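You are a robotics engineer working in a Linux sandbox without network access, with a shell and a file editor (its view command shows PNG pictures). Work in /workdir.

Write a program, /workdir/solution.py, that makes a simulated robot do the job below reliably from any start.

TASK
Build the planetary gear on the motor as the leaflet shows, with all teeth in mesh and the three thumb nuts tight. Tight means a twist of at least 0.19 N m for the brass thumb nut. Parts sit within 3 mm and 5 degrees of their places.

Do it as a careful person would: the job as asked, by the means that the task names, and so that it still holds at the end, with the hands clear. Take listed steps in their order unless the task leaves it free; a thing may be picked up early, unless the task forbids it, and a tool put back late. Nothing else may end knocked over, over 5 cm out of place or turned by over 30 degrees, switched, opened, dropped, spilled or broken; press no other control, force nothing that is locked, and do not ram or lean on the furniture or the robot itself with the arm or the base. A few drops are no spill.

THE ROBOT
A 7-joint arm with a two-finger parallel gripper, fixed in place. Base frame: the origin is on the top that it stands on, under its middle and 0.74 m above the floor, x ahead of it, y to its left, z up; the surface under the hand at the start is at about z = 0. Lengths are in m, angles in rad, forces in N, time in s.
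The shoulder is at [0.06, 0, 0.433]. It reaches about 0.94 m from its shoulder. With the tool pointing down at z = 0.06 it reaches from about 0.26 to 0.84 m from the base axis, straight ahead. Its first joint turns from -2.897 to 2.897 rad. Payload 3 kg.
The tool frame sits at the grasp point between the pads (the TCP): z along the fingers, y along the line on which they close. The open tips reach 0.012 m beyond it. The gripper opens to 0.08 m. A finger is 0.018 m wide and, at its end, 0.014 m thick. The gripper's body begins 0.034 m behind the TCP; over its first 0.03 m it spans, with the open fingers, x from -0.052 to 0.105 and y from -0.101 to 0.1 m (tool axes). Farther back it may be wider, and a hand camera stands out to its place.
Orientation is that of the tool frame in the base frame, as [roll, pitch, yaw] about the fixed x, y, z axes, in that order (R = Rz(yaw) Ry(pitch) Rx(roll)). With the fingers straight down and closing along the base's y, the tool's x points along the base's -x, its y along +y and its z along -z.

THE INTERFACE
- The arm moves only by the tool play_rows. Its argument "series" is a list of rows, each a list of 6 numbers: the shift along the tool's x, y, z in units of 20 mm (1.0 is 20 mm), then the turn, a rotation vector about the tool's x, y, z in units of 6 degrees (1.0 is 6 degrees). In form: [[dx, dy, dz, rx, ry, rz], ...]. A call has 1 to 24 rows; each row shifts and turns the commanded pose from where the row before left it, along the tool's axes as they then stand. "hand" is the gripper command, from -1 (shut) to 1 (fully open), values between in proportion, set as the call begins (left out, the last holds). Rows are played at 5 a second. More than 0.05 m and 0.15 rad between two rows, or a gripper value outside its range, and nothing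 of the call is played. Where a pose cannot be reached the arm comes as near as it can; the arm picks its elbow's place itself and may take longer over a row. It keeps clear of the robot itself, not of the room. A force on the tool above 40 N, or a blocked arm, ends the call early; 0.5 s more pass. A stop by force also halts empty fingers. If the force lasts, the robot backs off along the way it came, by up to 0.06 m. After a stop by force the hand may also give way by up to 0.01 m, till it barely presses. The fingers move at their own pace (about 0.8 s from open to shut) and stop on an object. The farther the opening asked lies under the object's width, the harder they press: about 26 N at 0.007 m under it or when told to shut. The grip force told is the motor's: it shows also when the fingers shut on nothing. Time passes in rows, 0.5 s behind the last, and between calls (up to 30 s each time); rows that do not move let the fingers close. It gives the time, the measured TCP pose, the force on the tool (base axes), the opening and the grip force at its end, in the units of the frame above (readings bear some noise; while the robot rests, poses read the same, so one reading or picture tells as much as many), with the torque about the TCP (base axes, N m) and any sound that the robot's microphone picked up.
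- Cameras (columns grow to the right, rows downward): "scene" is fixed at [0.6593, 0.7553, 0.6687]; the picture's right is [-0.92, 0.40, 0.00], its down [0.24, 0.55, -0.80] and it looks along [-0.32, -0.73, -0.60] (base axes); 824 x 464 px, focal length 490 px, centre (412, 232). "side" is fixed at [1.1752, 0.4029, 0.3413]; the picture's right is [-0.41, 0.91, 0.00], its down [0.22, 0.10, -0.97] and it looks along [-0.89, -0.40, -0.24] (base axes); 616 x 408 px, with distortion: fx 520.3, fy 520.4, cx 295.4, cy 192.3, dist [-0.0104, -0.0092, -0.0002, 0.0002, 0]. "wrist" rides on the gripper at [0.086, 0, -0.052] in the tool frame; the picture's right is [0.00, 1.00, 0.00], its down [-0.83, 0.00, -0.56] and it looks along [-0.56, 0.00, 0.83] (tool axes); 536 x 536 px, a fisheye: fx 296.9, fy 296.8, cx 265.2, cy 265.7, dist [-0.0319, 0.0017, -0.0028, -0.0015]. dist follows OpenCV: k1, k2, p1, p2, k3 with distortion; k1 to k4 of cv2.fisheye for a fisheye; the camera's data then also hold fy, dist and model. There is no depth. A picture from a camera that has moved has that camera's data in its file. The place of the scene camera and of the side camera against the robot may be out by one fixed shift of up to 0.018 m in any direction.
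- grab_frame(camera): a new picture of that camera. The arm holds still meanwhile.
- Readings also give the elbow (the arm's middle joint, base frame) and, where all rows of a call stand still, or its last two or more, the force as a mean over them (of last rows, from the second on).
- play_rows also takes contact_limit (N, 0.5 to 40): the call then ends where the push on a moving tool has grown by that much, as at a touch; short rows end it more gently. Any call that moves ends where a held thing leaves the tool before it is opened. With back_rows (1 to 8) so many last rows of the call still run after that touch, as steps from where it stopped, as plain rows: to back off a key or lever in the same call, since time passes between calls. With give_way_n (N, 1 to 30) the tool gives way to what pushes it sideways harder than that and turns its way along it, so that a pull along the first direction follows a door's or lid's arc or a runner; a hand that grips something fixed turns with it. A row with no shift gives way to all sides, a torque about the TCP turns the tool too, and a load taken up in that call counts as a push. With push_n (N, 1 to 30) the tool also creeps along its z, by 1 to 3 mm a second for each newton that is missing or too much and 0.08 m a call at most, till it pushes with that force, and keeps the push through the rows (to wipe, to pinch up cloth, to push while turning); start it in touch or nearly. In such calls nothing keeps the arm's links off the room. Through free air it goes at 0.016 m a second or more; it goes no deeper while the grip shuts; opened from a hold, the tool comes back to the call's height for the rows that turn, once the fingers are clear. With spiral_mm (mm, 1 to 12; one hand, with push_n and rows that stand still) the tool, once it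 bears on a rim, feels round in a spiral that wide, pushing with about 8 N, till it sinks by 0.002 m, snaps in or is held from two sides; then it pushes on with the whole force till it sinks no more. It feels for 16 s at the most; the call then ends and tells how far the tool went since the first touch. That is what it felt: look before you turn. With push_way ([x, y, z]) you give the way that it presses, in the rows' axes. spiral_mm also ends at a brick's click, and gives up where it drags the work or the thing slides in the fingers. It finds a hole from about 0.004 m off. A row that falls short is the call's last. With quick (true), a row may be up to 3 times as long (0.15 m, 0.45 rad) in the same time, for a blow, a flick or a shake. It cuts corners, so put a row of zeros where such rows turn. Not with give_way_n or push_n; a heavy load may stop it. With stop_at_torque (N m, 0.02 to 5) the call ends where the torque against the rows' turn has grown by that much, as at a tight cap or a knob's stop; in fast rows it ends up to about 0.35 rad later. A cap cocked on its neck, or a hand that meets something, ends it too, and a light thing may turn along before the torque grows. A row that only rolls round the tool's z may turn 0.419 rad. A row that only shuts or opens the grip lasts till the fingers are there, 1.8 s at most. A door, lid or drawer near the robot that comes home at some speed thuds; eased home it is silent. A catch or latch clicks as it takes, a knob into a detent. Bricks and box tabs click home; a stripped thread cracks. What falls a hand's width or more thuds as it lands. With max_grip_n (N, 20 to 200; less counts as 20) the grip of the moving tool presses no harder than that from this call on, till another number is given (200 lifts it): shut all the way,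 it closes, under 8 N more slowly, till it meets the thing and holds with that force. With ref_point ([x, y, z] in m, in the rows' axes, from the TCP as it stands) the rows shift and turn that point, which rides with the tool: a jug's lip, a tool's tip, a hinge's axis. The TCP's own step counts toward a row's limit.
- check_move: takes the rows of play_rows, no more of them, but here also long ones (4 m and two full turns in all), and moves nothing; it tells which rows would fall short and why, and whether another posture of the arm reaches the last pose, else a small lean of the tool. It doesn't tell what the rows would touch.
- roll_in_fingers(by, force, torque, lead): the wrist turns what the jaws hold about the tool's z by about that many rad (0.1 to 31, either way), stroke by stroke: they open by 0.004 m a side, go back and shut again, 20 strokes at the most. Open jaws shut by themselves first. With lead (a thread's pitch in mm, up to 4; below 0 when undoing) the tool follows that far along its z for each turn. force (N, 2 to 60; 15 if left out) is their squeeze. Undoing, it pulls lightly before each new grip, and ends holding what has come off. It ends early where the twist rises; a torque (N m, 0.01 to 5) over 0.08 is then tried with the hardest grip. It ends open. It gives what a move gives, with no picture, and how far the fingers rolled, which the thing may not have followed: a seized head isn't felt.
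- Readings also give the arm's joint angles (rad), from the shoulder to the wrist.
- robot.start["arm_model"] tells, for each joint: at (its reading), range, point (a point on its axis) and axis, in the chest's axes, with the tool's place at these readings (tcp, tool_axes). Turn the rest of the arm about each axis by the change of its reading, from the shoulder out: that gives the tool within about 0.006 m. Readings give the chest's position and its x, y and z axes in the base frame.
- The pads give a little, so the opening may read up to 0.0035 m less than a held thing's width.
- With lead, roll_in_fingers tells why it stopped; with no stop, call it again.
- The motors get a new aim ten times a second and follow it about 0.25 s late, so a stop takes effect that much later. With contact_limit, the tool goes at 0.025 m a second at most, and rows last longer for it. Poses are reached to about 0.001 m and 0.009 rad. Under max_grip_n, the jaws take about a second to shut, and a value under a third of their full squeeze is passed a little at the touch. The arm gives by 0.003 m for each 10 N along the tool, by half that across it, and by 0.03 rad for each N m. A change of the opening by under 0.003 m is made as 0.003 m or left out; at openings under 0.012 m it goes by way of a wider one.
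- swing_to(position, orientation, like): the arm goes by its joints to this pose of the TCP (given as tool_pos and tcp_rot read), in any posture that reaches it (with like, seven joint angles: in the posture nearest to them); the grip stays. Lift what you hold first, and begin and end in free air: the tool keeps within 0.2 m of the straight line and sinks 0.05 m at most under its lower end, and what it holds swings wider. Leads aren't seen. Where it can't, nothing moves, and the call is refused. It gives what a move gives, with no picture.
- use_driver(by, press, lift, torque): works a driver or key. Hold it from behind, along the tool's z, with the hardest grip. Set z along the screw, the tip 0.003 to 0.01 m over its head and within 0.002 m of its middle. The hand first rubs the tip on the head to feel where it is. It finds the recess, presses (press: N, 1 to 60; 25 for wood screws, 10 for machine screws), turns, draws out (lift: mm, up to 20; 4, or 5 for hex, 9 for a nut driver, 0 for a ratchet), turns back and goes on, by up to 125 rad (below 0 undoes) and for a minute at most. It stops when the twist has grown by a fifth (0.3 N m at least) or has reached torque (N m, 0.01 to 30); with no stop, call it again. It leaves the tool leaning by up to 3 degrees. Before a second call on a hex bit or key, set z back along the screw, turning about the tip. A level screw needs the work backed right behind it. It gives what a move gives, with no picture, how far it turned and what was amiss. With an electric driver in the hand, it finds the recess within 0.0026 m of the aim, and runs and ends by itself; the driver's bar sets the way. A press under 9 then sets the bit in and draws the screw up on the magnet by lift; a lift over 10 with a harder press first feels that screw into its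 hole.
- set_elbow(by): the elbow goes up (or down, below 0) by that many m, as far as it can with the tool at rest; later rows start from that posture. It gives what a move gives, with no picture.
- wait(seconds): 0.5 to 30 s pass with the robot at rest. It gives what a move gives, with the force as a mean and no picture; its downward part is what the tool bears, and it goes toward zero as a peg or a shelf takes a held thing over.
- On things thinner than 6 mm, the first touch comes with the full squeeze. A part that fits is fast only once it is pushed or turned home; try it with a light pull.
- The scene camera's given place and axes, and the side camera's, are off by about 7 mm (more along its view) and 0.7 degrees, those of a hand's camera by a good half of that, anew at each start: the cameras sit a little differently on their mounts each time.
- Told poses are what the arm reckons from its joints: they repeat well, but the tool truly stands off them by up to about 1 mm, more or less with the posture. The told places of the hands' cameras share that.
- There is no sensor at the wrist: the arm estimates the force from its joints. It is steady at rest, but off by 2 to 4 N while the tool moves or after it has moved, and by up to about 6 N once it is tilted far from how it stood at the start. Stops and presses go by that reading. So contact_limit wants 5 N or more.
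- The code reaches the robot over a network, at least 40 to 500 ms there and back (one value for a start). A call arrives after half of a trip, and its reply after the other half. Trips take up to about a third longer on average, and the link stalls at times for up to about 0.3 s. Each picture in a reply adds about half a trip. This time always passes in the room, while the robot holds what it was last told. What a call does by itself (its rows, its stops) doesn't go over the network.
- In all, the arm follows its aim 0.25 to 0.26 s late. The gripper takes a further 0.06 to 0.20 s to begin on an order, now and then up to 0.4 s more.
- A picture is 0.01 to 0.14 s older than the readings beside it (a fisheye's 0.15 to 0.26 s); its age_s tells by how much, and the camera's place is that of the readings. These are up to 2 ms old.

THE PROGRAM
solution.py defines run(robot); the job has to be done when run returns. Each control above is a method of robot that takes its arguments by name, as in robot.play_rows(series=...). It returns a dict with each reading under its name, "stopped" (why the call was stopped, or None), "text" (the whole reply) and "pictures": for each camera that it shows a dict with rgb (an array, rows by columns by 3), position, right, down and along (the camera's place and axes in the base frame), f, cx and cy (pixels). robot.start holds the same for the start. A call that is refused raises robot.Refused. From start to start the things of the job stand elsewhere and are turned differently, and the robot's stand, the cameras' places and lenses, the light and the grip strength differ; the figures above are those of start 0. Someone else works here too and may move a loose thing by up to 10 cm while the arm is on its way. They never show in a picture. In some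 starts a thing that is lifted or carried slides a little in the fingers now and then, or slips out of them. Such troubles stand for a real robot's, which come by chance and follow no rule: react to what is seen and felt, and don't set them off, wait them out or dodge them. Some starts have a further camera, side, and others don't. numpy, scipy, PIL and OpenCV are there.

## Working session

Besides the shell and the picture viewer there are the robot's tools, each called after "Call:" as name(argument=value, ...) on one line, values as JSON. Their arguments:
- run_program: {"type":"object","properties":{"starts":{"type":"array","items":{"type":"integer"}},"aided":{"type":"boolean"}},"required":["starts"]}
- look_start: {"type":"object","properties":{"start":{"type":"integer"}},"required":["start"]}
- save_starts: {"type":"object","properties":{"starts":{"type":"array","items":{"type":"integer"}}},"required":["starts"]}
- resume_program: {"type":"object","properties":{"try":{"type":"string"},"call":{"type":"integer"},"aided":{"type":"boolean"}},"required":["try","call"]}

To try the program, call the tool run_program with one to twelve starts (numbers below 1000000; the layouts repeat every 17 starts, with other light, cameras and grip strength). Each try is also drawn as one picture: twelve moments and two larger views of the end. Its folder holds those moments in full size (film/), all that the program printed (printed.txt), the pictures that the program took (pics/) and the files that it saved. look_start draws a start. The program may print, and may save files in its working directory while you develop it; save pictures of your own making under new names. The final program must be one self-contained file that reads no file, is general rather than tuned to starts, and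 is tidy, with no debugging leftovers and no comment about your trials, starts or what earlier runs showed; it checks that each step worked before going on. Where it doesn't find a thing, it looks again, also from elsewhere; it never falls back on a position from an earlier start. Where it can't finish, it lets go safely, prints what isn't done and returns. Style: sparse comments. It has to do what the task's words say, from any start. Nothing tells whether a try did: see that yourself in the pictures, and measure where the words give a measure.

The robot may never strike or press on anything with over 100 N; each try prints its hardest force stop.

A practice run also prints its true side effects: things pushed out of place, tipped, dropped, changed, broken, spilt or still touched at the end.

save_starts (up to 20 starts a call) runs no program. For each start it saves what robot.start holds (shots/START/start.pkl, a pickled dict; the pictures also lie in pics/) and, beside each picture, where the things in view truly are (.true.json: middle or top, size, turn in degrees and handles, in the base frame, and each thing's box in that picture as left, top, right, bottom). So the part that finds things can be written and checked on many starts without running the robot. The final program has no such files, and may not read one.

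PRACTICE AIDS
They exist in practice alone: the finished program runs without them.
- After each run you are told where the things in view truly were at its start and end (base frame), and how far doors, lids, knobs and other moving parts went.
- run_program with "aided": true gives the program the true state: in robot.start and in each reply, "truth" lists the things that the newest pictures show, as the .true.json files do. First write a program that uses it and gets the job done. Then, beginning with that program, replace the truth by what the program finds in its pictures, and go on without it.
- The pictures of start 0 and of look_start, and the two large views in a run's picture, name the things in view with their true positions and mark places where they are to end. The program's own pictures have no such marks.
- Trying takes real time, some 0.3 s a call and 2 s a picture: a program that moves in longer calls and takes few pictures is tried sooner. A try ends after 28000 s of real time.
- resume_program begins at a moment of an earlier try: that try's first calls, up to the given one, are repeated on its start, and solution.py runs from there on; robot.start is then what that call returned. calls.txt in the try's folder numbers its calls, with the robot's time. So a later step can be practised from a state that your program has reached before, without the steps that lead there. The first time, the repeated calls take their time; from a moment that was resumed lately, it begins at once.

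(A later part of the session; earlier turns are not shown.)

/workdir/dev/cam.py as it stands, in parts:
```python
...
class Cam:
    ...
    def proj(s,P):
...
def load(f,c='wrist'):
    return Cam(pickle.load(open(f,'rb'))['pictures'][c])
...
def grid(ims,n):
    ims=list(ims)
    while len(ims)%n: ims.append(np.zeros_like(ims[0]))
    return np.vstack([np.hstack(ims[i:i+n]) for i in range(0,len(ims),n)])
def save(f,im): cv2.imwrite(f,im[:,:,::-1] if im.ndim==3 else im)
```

View /workdir/dev/a.png

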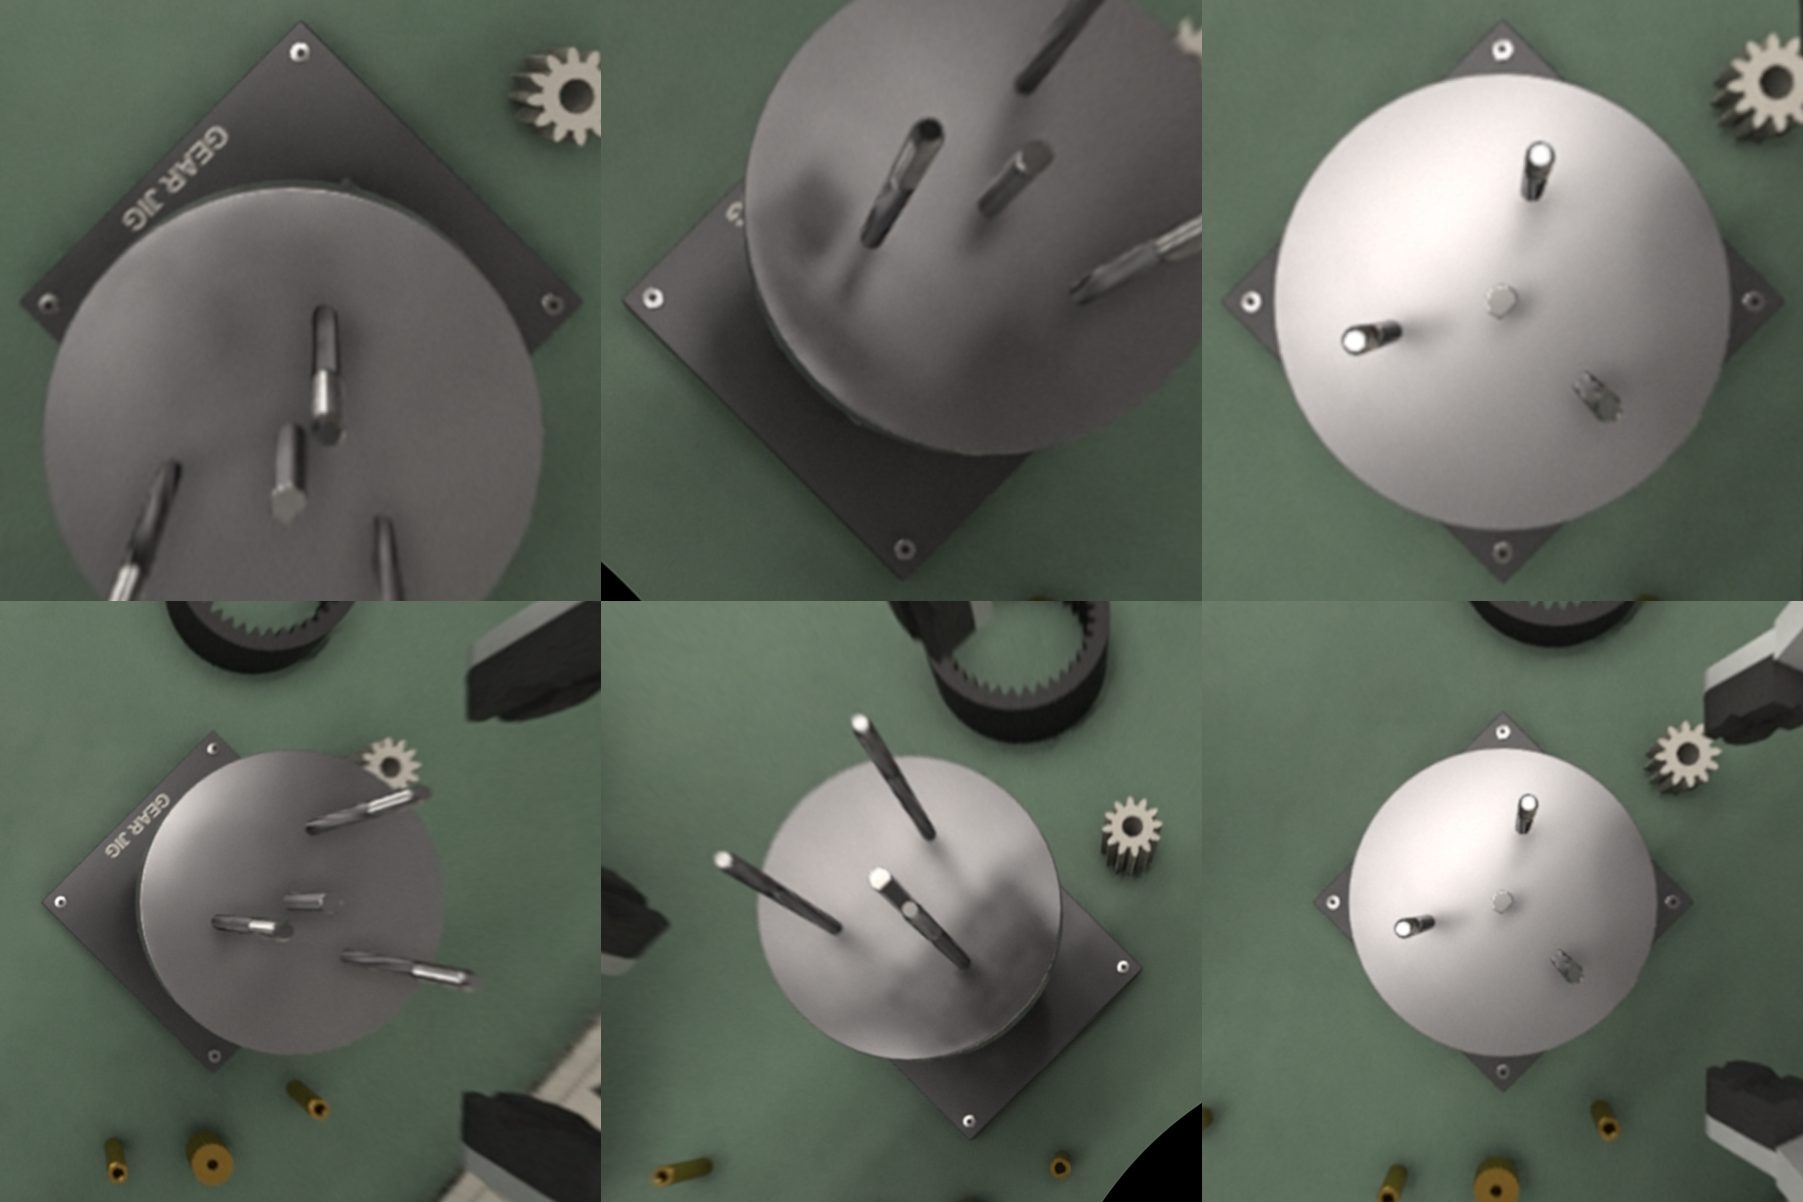

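```bash
cd /workdir/dev; cat > jig1.py <<'E'
from cam import *
from scipy.optimize import least_squares
from scipy.spatial.transform import Rotation as Rot
import copy,sys
D='../runs/004_start0/'
cams=[load(D+f'm{i}.pkl') for i in range(11)]
def adj(c,h):
    d=copy.copy(c); d.p=c.p+c.R@h[:3]; d.R=c.R@Rot.from_rotvec(h[3:6]).as_matrix(); return d
def find(cam,P,T,reach):
    img=cam.rgb.astype(np.float32)
    uv=cam.proj(P); t=cam.proj(P+T*1e-4)-uv; t/=np.linalg.norm(t,axis=1,keepdims=True)
    n=np.c_[t[:,1],-t[:,0]]
    s=np.arange(-reach-1,reach+1.01,0.25)
    prof=0
    for k in(-1,0,1):
        g=(uv[:,None]+n[:,None]*s[None,:,None]+t[:,None]*k).astype(np.float32)
        prof=prof+cv2.remap(img,g[...,0],g[...,1],cv2.INTER_CUBIC)/3
    G=np.linalg.norm(prof[:,6:]-prof[:,:-6],axis=2); s=s[3:-3]
    j=np.clip(np.argmax(G*np.exp(-0.5*(s/reach)**2),1),1,len(s)-2); i=np.arange(len(j))
    for _ in range(3):
        j=np.clip(j+(G[i,j+1]>G[i,j])-(G[i,j-1]>G[i,j])*1,1,len(s)-2)
    a,b,c=G[i,j-1],G[i,j],G[i,j+1]
    off=s[j]+0.25*np.clip(0.5*(a-c)/(a-2*b+c-1e-9),-1,1)
    return uv+n*off[:,None],n,b
names='x y yaw hb zb Rd zd Rp rp pa z0'.split()
def model(v,cam):
    x,y,yaw,hb,zb,Rd,zd,Rp,rp,pa,z0=v[:11]
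    C=np.array([x,y,0]); P=[];T=[];K=[]
    a=np.linspace(0,2*np.pi,120,endpoint=False); N=np.c_[np.cos(a),np.sin(a),0*a]
    P.append(C+N*Rd+[0,0,zd]);T.append(np.c_[-N[:,1],N[:,0],0*a]);K+=[0]*120
    for k in range(4):
        n=np.array([np.cos(yaw+k*np.pi/2),np.sin(yaw+k*np.pi/2),0]);t=np.array([-n[1],n[0],0])
        s=np.linspace(-0.068,0.068,30)[:,None]
        P.append(C+n*hb+t*s+[0,0,z0 if (cam.p-C)@n>0.074 else zb]);T.append(t+0*s);K+=[1]*30
    for k in range(3):
        c=C+Rp*np.array([np.cos(pa+k*2*np.pi/3),np.sin(pa+k*2*np.pi/3),0]); d=(cam.p-c)*[1,1,0];d/=np.linalg.norm(d);e=np.array([-d[1],d[0],0])
        for sg in(-1,1):
            z=np.linspace(0.078,0.108,15)[:,None]
            P.append(c+e*rp*sg+z*[0,0,1]);T.append(0*z+[0,0,1]);K+=[2]*15
    return np.vstack(P),np.vstack(T),np.array(K)
def vis(v,cam,P,K):
    uv=cam.proj(P); ok=(np.hypot(*(uv-[265,265]).T)<270)&(uv[:,1]<345)&(uv.min(1)>8)&(uv.max(1)<528)|((abs(uv[:,0]-265)<85)&(uv[:,1]<470)&(uv[:,1]>8))
    C=np.array([v[0],v[1]])
    for z in(v[6],v[6]-0.01,0.04):
        H=cam.p+(P-cam.p)*((z-cam.p[2])/(P[:,2]-cam.p[2]))[:,None]
        ok&=~((K==1)&(np.linalg.norm(H[:,:2]-C,axis=1)<(0.060 if z>0.05 else 0.05)))
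    ok&=~((K==0)&(((cam.p-P)[:,:2]*(P[:,:2]-C)).sum(1)>0))
    ok&=~((K==2)&(np.linalg.norm((cam.p-P)[:,:2],axis=1)<0.03))
    return ok
h=np.load('h0.npy')
v=np.r_[h[:3],0.073,0.007,0.056,0.074,0.03,0.003,np.radians(-45),0,h[5:]]
for it,reach in enumerate((6,4,3,2,2)):
    obs=[]
    for c in cams:
        ca=adj(c,v[11:]);P,T,K=model(v,ca);ok=vis(v,ca,P,K);q,n,g=find(ca,P,T,reach);ok&=g>8
        obs.append((ok,q,n,K))
    def res(v):
        r=[]
        for c,(ok,q,n,K) in zip(cams,obs):
            ca=adj(c,v[11:]); r.append((((ca.proj(model(v,ca)[0])-q)*n).sum(1))[ok])
        return np.concatenate(r)
    s=least_squares(res,v,x_scale=1e-3,loss='cauchy',f_scale=0.5);v=s.x
    print(dict(zip(names,(v[:11]*1000).round(2).tolist())),(v[11:]*1000).round(2),np.median(abs(s.fun)))
np.save('h1.npy',v)
# per view offsets
for c,(ok,q,n,K) in zip(cams,obs):
    def r1(d):
        ca=adj(c,v[11:]);ca.p=ca.p+d; return (((ca.proj(model(v,ca)[0])-q)*n).sum(1))[ok]
    s=least_squares(r1,np.zeros(3),x_scale=1e-3,loss='cauchy',f_scale=0.3); print((s.x*1000).round(2),np.median(abs(s.fun)).round(3),[np.median(abs(s.fun[K[ok]==k])).round(2) for k in range(3)],ok.sum())
ims=[]
for i in(0,3,5,9):
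    ca=adj(cams[i],v[11:]);im=cv2.resize(ca.rgb[40:400,90:450],None,fx=2.5,fy=2.5,interpolation=cv2.INTER_CUBIC)
    P,T,K=model(v,ca)
    for p in ca.proj(P)[obs[i][0]]: cv2.circle(im,tuple((((p-[90,40])+0.5)*2.5*8-4).astype(int)),6,(255,0,0),-1,16,3)
    ims.append(im)
save('a.png',grid(ims,2))
E
python3 jig1.py
```

```text
{'x': 405.96, 'y': 16.4, 'yaw': 788.03, 'hb': 73.32, 'zb': 9.43, 'Rd': 58.81, 'zd': 71.75, 'Rp': 29.76, 'rp': 2.67, 'pa': -782.09, 'z0': 0.52} [ 0.33 -3.87  0.17 -1.72  3.   -5.54] 0.4727168104783806
{'x': 405.96, 'y': 16.39, 'yaw': 790.42, 'hb': 73.16, 'zb': 9.18, 'Rd': 58.71, 'zd': 71.33, 'Rp': 29.61, 'rp': 2.68, 'pa': -778.65, 'z0': 1.02} [ 0.06 -3.61  0.89  0.54  4.89 -7.91] 0.4379665303741482
{'x': 405.95, 'y': 16.39, 'yaw': 790.53, 'hb': 73.33, 'zb': 9.25, 'Rd': 58.83, 'zd': 71.51, 'Rp': 29.68, 'rp': 2.69, 'pa': -778.66, 'z0': 1.16} [ 0.03 -3.51  0.43  0.75  5.07 -8.09] 0.42879156497502446
{'x': 405.96, 'y': 16.4, 'yaw': 790.59, 'hb': 73.34, 'zb': 9.52, 'Rd': 58.85, 'zd': 71.53, 'Rp': 29.68, 'rp': 2.69, 'pa': -777.61, 'z0': 1.05} [-0.02 -3.48  0.36  0.8   5.35 -8.22] 0.4126265933565865
{'x': 405.95, 'y': 16.4, 'yaw': 789.85, 'hb': 73.39, 'zb': 9.54, 'Rd': 58.89, 'zd': 71.58, 'Rp': 29.71, 'rp': 2.7, 'pa': -778.3, 'z0': 1.0} [ 0.05 -3.48  0.21  0.72  4.9  -7.68] 0.41185449312415046
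[-0.17 -0.23 -0.48] 0.501 [np.float64(0.22), np.float64(0.82), np.float64(1.0)] 239
[ 0.01 -0.28 -0.42] 0.249 [np.float64(0.15), np.float64(0.18), np.float64(1.34)] 207
[ 0.34  0.25 -0.11] 0.44 [np.float64(0.23), np.float64(0.51), np.float64(1.09)] 220
[ 0.2   0.14 -0.09] 0.402 [np.float64(0.13), np.float64(0.87), np.float64(0.47)] 220
[ 0.14 -0.34  0.01] 0.335 [np.float64(0.19), np.float64(0.28), np.float64(0.44)] 240
[ 0.28 -0.35  0.7 ] 0.333 [np.float64(0.11), np.float64(0.76), np.float64(0.44)] 232
[ 0.32 -0.14  0.25] 0.176 [np.float64(0.09), np.float64(0.16), np.float64(0.47)] 240
[-0.18  0.09  0.01] 0.325 [np.float64(0.18), np.float64(0.65), np.float64(1.19)] 193
[-0.09  0.02 -0.06] 0.303 [np.float64(0.2), np.float64(0.67), np.float64(0.48)] 223
[-0.01  0.1  -0.23] 0.255 [np.float64(0.19), np.float64(0.66), np.float64(0.41)] 198
[-0.06  0.19  0.05] 0.224 [np.float64(0.16), np.float64(0.64), np.float64(0.33)] 194
```

View /workdir/dev/a.png

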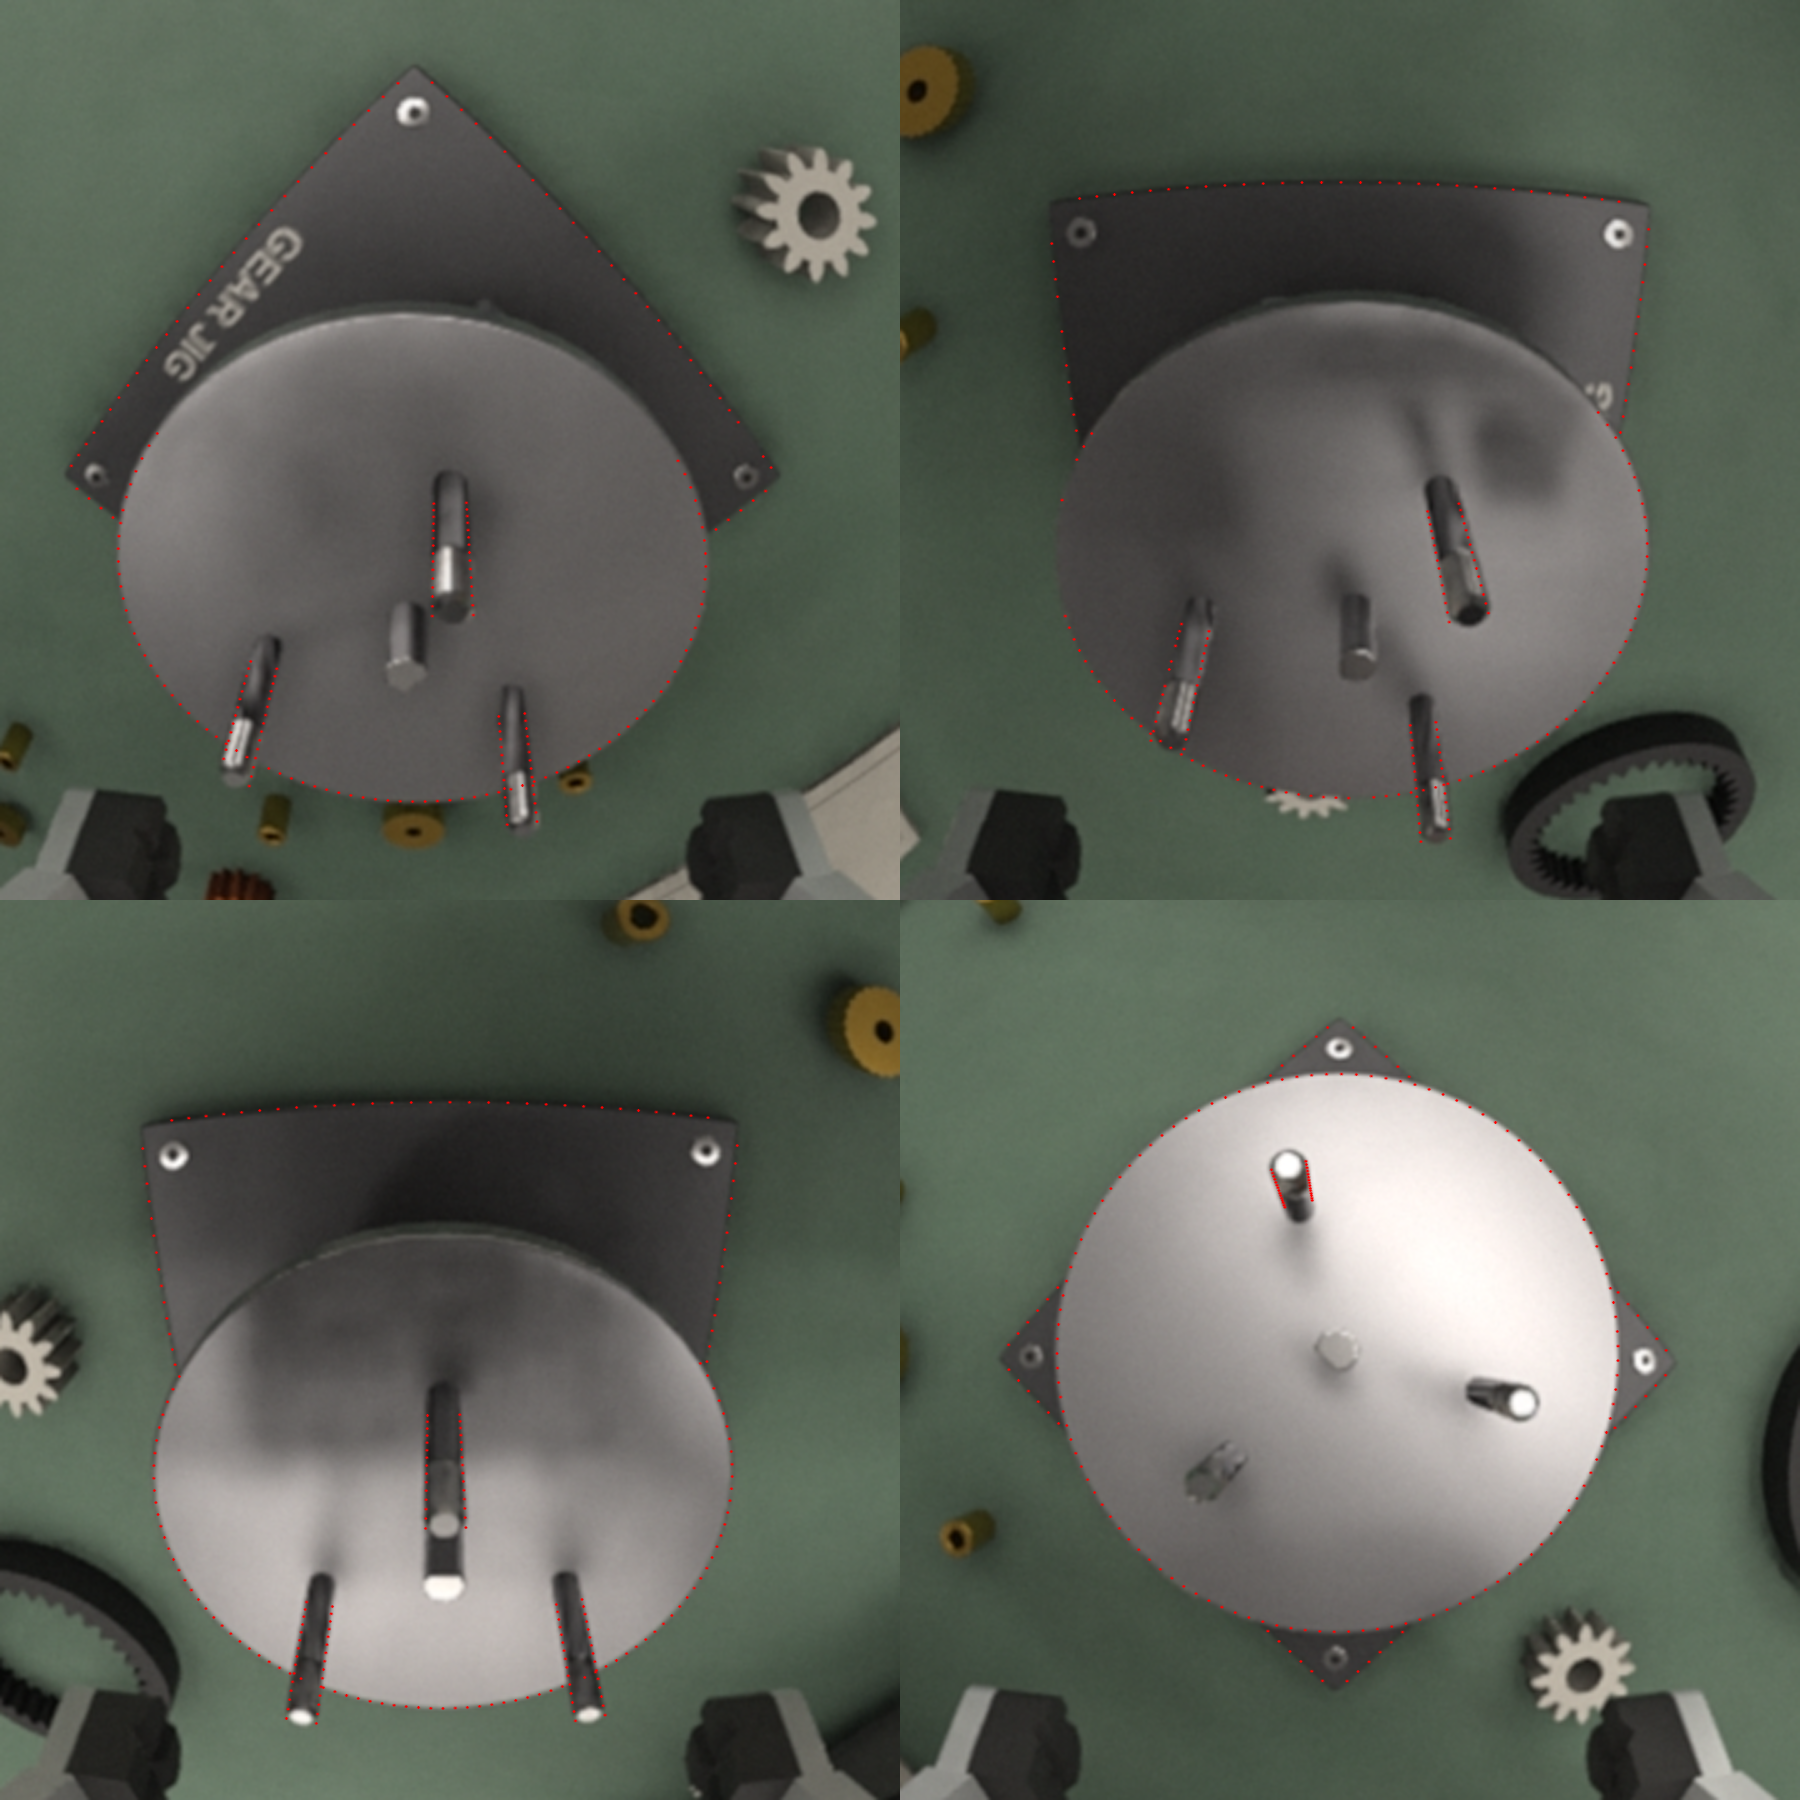

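```bash
cd /workdir/dev; python3 - <<'E'
s=open('jig1.py').read()
s=s.replace("names='x y yaw hb zb Rd zd Rp rp pa z0'.split()","names='x y yaw hb zb Rd zd Rp rp pa z0 h1 h2 h3'.split()")
s=s.replace("C+n*hb+t*s","C+n*[hb,v[11],v[12],v[13]][k]+t*s").replace("v[11:]","v[14:]").replace("v[:11]*1000","v[:14]*1000")
s=s.replace("np.radians(-45),0,h[5:]]","np.radians(-45),0,.073,.073,.073,h[5:]]").replace("0.007,0.056,0.074","0.008,0.059,0.0715")
open('jig2.py','w').write(s)
E
python3 jig2.py
```

```text
{'x': 406.03, 'y': 16.37, 'yaw': 790.04, 'hb': 72.66, 'zb': 9.08, 'Rd': 58.4, 'zd': 70.86, 'Rp': 29.41, 'rp': 2.62, 'pa': -780.16, 'z0': -0.13, 'h1': 72.79, 'h2': 72.83, 'h3': 72.42} [ 0.1  -3.54  2.17  1.88  4.46 -6.86] 0.471497184275683
{'x': 405.99, 'y': 16.37, 'yaw': 791.39, 'hb': 73.01, 'zb': 9.17, 'Rd': 58.67, 'zd': 71.2, 'Rp': 29.58, 'rp': 2.66, 'pa': -778.28, 'z0': 0.61, 'h1': 73.16, 'h2': 73.13, 'h3': 72.86} [-0.03 -3.5   1.16  1.37  5.45 -8.35] 0.4327890261306619
{'x': 405.97, 'y': 16.38, 'yaw': 791.32, 'hb': 73.34, 'zb': 9.35, 'Rd': 58.91, 'zd': 71.51, 'Rp': 29.68, 'rp': 2.67, 'pa': -778.61, 'z0': 0.93, 'h1': 73.52, 'h2': 73.42, 'h3': 73.16} [ 0.02 -3.24  0.27  2.2   5.1  -8.07] 0.41360916212950705
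{'x': 405.99, 'y': 16.39, 'yaw': 790.2, 'hb': 73.21, 'zb': 9.74, 'Rd': 58.81, 'zd': 71.44, 'Rp': 29.64, 'rp': 2.68, 'pa': -779.45, 'z0': 0.94, 'h1': 73.36, 'h2': 73.2, 'h3': 72.97} [ 0.13 -3.42  0.58  1.36  4.32 -7.08] 0.39922135931561703
{'x': 405.98, 'y': 16.39, 'yaw': 790.37, 'hb': 73.26, 'zb': 10.02, 'Rd': 58.83, 'zd': 71.54, 'Rp': 29.68, 'rp': 2.69, 'pa': -779.14, 'z0': 0.87, 'h1': 73.38, 'h2': 73.19, 'h3': 73.01} [ 0.15 -3.54  0.4   0.48  4.14 -7.18] 0.3971122996470373
[-0.13 -0.09 -0.39] 0.429 [np.float64(0.23), np.float64(0.97), np.float64(0.99)] 238
[-0.02 -0.21 -0.36] 0.281 [np.float64(0.19), np.float64(0.14), np.float64(1.19)] 207
[ 0.19  0.23 -0.04] 0.477 [np.float64(0.28), np.float64(0.37), np.float64(1.06)] 221
[ 0.17  0.11 -0.07] 0.38 [np.float64(0.14), np.float64(0.99), np.float64(0.42)] 218
[ 0.11 -0.25 -0.03] 0.25 [np.float64(0.18), np.float64(0.15), np.float64(0.36)] 240
[ 0.2  -0.31  0.66] 0.313 [np.float64(0.13), np.float64(0.93), np.float64(0.48)] 231
[ 0.22 -0.14  0.2 ] 0.203 [np.float64(0.14), np.float64(0.15), np.float64(0.49)] 239
[-0.16  0.06  0.03] 0.318 [np.float64(0.18), np.float64(0.73), np.float64(1.05)] 195
[-0.07  0.01 -0.02] 0.299 [np.float64(0.22), np.float64(0.59), np.float64(0.51)] 223
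[ 0.01  0.09 -0.23] 0.275 [np.float64(0.19), np.float64(0.67), np.float64(0.43)] 198
[-0.03  0.18  0.04] 0.219 [np.float64(0.16), np.float64(0.69), np.float64(0.31)] 194
```

```bash
cd /workdir/dev; cat > t.py <<'E'
exec(open('jig1.py').read().split("h=np.load")[0])
import matplotlib; matplotlib.use('Agg'); import matplotlib.pyplot as plt
v=np.load('h1.npy')
fig,ax=plt.subplots(4,5,figsize=(20,14))
for r,i in enumerate((0,3,5,9)):
    ca=adj(cams[i],v[11:]);P,T,K=model(v,ca);ok=vis(v,ca,P,K)
    uv=ca.proj(P); t=ca.proj(P+T*1e-4)-uv; t/=np.linalg.norm(t,axis=1,keepdims=True); n=np.c_[t[:,1],-t[:,0]]*-1
    s=np.arange(-6,6.01,.25); g=(uv[:,None]+n[:,None]*s[None,:,None]).astype(np.float32)
    pr=cv2.remap(ca.rgb.astype(np.float32),g[...,0],g[...,1],cv2.INTER_CUBIC)
    for k,sl in enumerate([slice(0,120)]+[slice(120+30*j,150+30*j) for j in range(4)]):
        m=ok[sl]
        if m.any():
            p=pr[sl][m].mean(0)
            for c in range(3): ax[r,k].plot(s,p[:,c],'rgb'[c])
            ax[r,k].plot(s,300*(p[:,1]-p[:,0])/p.sum(1)+40,'k'); ax[r,k].grid(); ax[r,k].set_title(f'{i} {k} {m.sum()} z={P[sl][0,2]:.4f}')
plt.tight_layout();plt.savefig('a.png',dpi=80)
E
python3 t.py
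```

```text
Traceback (most recent call last):
  File "/workdir/dev/t.py", line 2, in <module>
    import matplotlib; matplotlib.use('Agg'); import matplotlib.pyplot as plt
    ^^^^^^^^^^^^^^^^^
ModuleNotFoundError: No module named 'matplotlib'
```

View /workdir/dev/a.png

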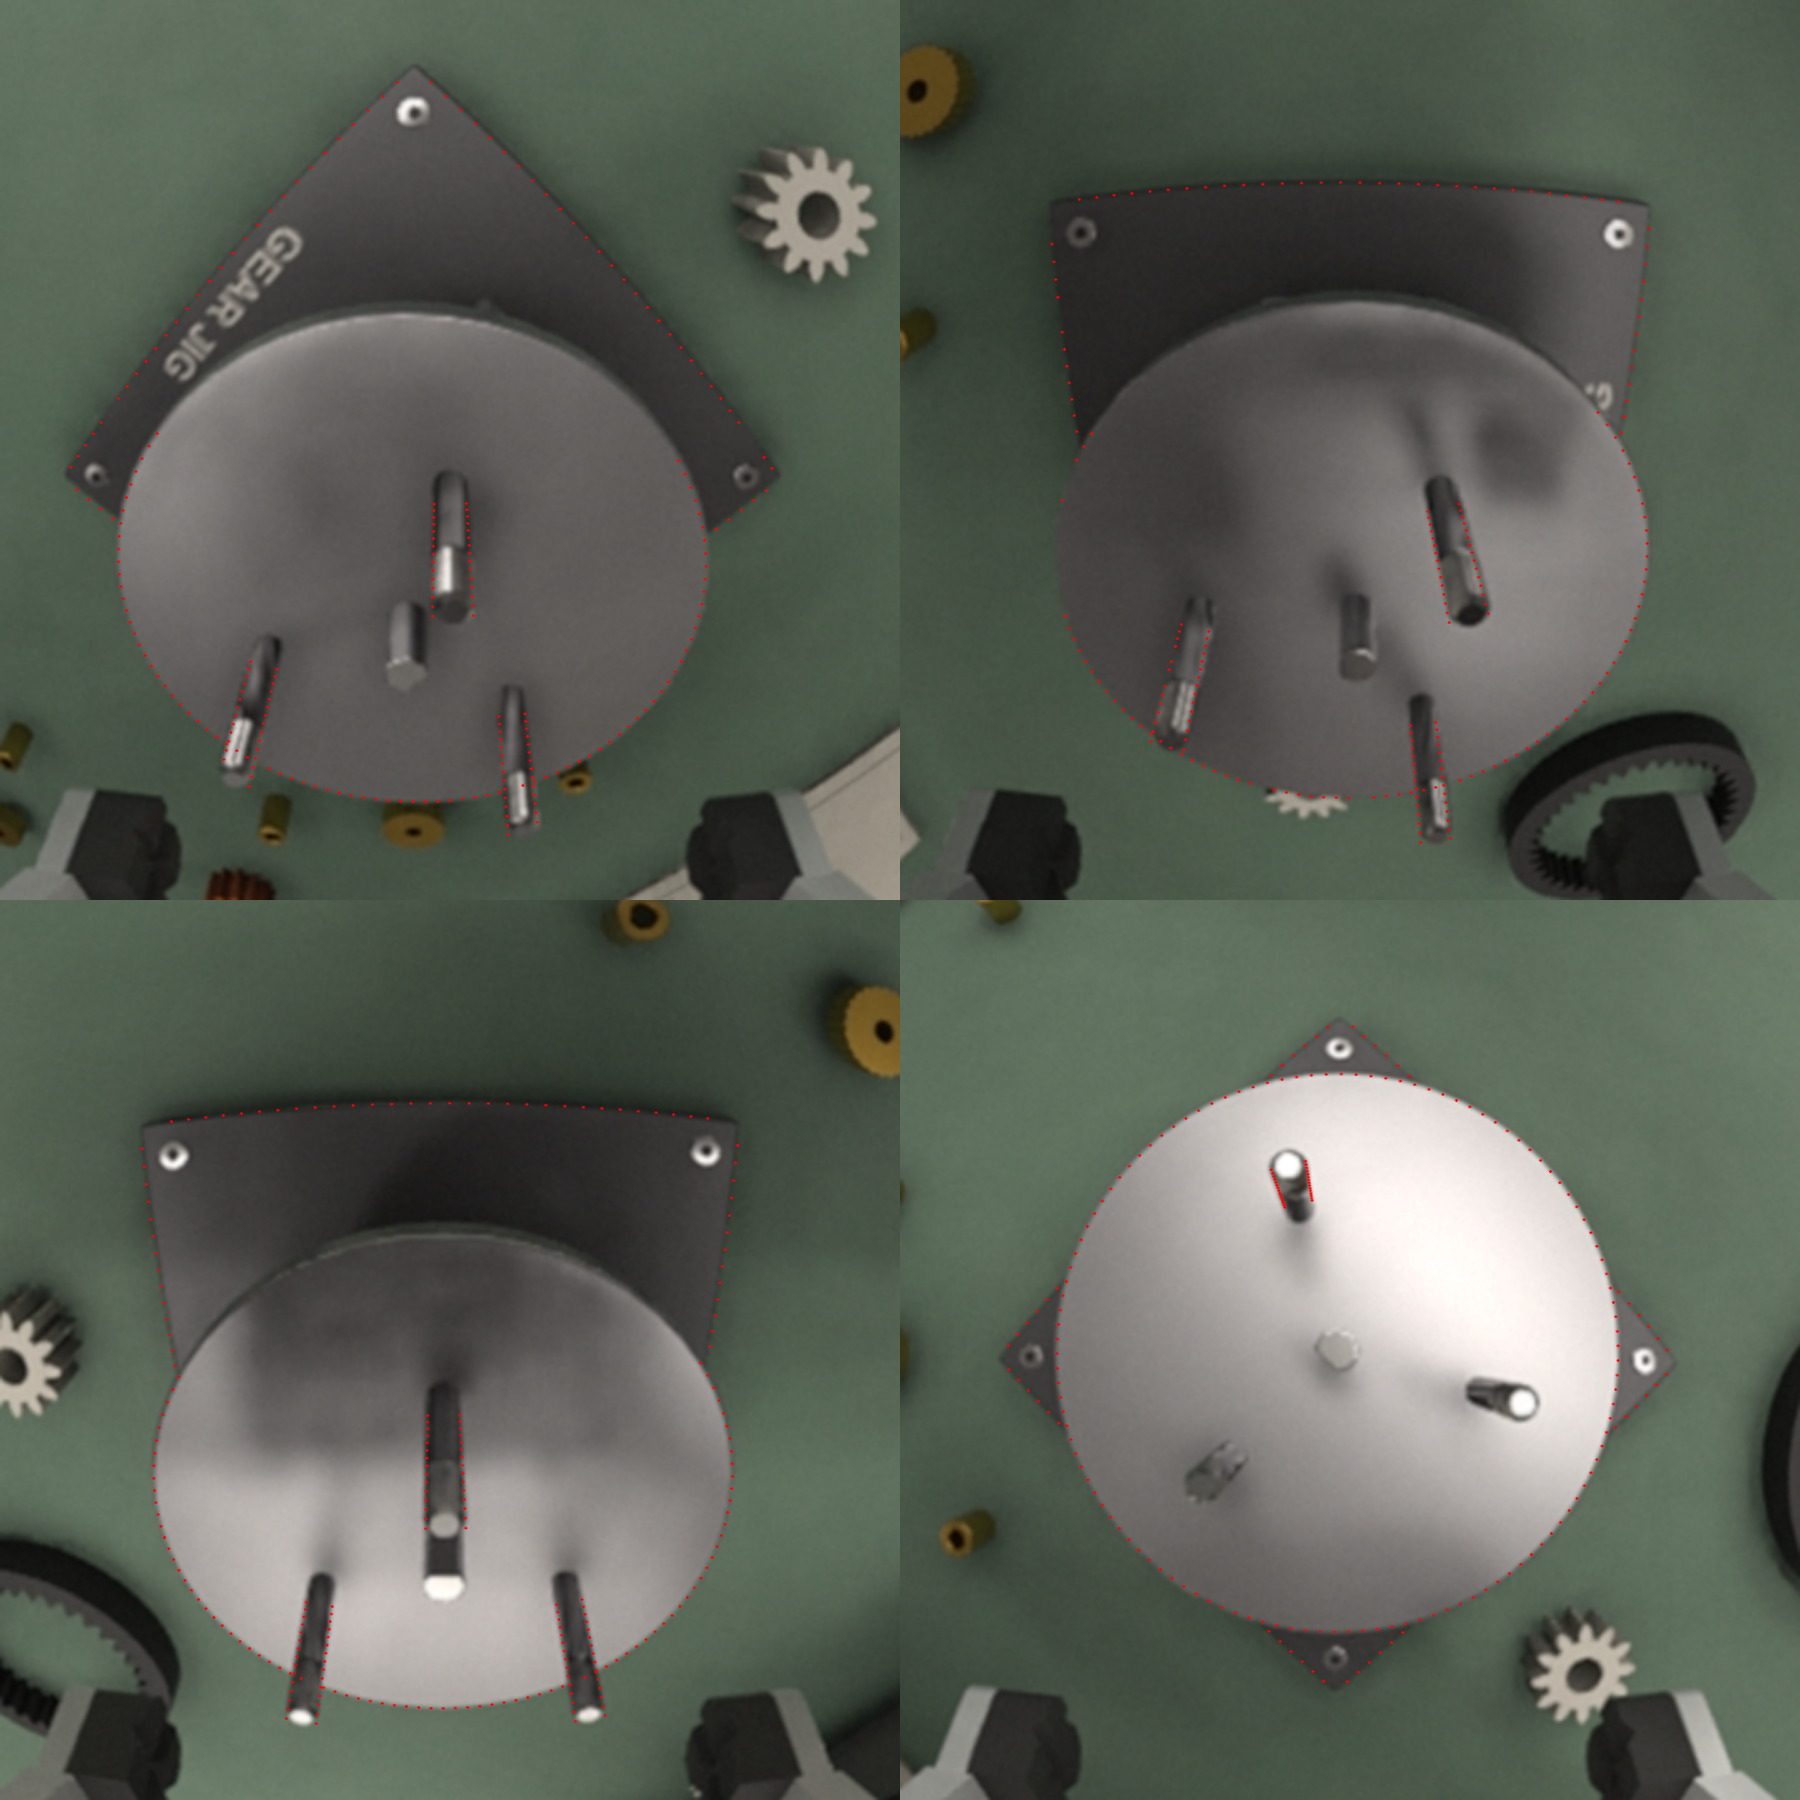

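```bash
cd /workdir/dev; cat > jig3.py <<'E'
exec(open('jig1.py').read().split("def find")[0])
def chroma(rgb):
    f=rgb.astype(np.float32); w=f[500:525,220:310].reshape(-1,3).mean(0); f=f*(w.mean()/w)
    return f[...,1]-0.7*f[...,0]-0.3*f[...,2]
def find(cam,img,P,T,reach,sign):
    uv=cam.proj(P); t=cam.proj(P+T*1e-4)-uv; t/=np.linalg.norm(t,axis=1,keepdims=True)
    n=-np.c_[t[:,1],-t[:,0]]
    s=np.arange(-reach-1,reach+1.01,0.25)
    prof=0
    for k in(-2,-1,0,1,2):
        g=(uv[:,None]+n[:,None]*s[None,:,None]+t[:,None]*k).astype(np.float32)
        prof=prof+cv2.remap(img,g[...,0],g[...,1],cv2.INTER_CUBIC)/5
    G=(prof[:,8:]-prof[:,:-8]); G=G*sign if sign else abs(G); s=s[4:-4]
    j=np.clip(np.argmax(G*np.exp(-0.5*(s/reach)**2),1),1,len(s)-2); i=np.arange(len(j))
    for _ in range(3):
        j=np.clip(j+(G[i,j+1]>G[i,j])-(G[i,j-1]>G[i,j])*1,1,len(s)-2)
    a,b,c=G[i,j-1],G[i,j],G[i,j+1]
    off=s[j]+0.25*np.clip(0.5*(a-c)/(a-2*b+c-1e-9),-1,1)
    return uv+n*off[:,None],n,b
src=open('jig1.py').read()
exec(src[src.index("names="):src.index("h=np.load")])
h=np.load('h0.npy')
v=np.r_[h[:3],0.074,0.008,0.059,0.0715,0.03,0.003,np.radians(-45),0,h[5:]]
ch=[chroma(c.rgb) for c in cams]; gr=[c.rgb.astype(np.float32).mean(2) for c in cams]
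save('b.png',np.clip(grid(ch[:6],3)*6+50,0,255).astype(np.uint8))
off=np.zeros((len(cams),3))
def A(c,v,o):
    d=adj(c,v[11:17]); d.p=d.p+o; return d
for it,reach in enumerate((6,4,3,2,2)):
    obs=[]
    for c,a,b,o in zip(cams,ch,gr,off):
        ca=A(c,v,o);P,T,K=model(v,ca);ok=vis(v,ca,P,K);q,n,g=find(ca,a,P,T,reach,1);q2,_,g2=find(ca,b,P,T,reach,0)
        lum=(K==2)|((K==0)&(g<5)); q[lum]=q2[lum]; ok&=np.where(lum,g2>15,g>4)
        obs.append((ok,q,n,K))
    def res(v):
        r=[]
        for i,(c,(ok,q,n,K)) in enumerate(zip(cams,obs)):
            ca=A(c,v,v[17+3*i:20+3*i]); r.append((((ca.proj(model(v,ca)[0])-q)*n).sum(1))[ok])
        return np.concatenate(r+[v[17:]/0.0004*0.5,[v[10]*1e4]])
    s=least_squares(res,np.r_[v[:17],off.ravel()],x_scale=1e-3,loss='cauchy',f_scale=0.5);v=s.x[:17];off=s.x[17:].reshape(-1,3)
    print(dict(zip(names,(v[:11]*1000).round(2).tolist())),(v[11:]*1000).round(2),np.median(abs(s.fun)))
np.save('h1.npy',v);np.save('off.npy',off)
for c,(ok,q,n,K),o in zip(cams,obs,off):
    ca=A(c,v,o); r=((ca.proj(model(v,ca)[0])-q)*n).sum(1)
    print((o*1000).round(2),[(float(np.median(abs(r[ok&(K==k)])).round(2)),int((ok&(K==k)).sum())) for k in range(3)])
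E
python3 jig3.py
```

```text
{'x': 405.67, 'y': 16.57, 'yaw': 787.61, 'hb': 78.14, 'zb': 1.56, 'Rd': 62.34, 'zd': 69.06, 'Rp': 31.38, 'rp': 2.92, 'pa': -784.64, 'z0': 0.0} [ 0.61 -5.49 -5.56 -0.15  1.35 -4.16] 0.21719031642823788
{'x': 405.67, 'y': 16.58, 'yaw': 788.8, 'hb': 77.96, 'zb': 1.48, 'Rd': 62.2, 'zd': 68.76, 'Rp': 31.31, 'rp': 2.96, 'pa': -783.08, 'z0': 0.0} [ 0.5  -5.55 -4.95  0.26  2.01 -5.19] 0.21388684589306256
{'x': 405.67, 'y': 16.58, 'yaw': 788.31, 'hb': 77.95, 'zb': 1.61, 'Rd': 62.19, 'zd': 68.9, 'Rp': 31.3, 'rp': 2.97, 'pa': -783.55, 'z0': 0.0} [ 0.53 -5.48 -5.06  0.21  1.8  -4.8 ] 0.2057533033379582
{'x': 405.68, 'y': 16.58, 'yaw': 788.11, 'hb': 77.79, 'zb': 1.65, 'Rd': 62.07, 'zd': 68.79, 'Rp': 31.23, 'rp': 2.97, 'pa': -783.82, 'z0': 0.0} [ 0.57 -5.54 -4.67  0.11  1.57 -4.63] 0.20161991790577266
{'x': 405.67, 'y': 16.58, 'yaw': 788.17, 'hb': 77.83, 'zb': 1.68, 'Rd': 62.09, 'zd': 68.85, 'Rp': 31.25, 'rp': 2.97, 'pa': -783.84, 'z0': 0.0} [ 0.57 -5.51 -4.8   0.12  1.59 -4.68] 0.20123251132068562
[-0.09  0.03 -0.43] [(0.15, 85), (0.19, 69), (1.06, 71)]
[ 0.02 -0.14 -0.21] [(0.15, 89), (0.19, 59), (1.51, 59)]
[ 0.03  0.27 -0.02] [(0.13, 81), (0.17, 68), (1.07, 50)]
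[ 0.02 -0.08  0.1 ] [(0.13, 87), (0.23, 57), (0.41, 72)]
[ 0.12 -0.24 -0.06] [(0.14, 84), (0.23, 67), (0.13, 82)]
[-0.14 -0.03  0.29] [(0.11, 83), (0.18, 41), (0.18, 90)]
[ 0.32 -0.04  0.11] [(0.13, 83), (0.26, 58), (0.17, 82)]
[-2.62  0.07  0.03] [(0.21, 120), (0.23, 58), (0.23, 53)]
[-0.04  2.58  0.11] [(0.19, 120), (0.24, 56), (0.41, 58)]
[ 2.43  0.21 -0.32] [(0.2, 120), (0.18, 56), (0.21, 90)]
[-0.15 -2.21 -0.  ] [(0.2, 120), (0.22, 57), (0.32, 56)]
```

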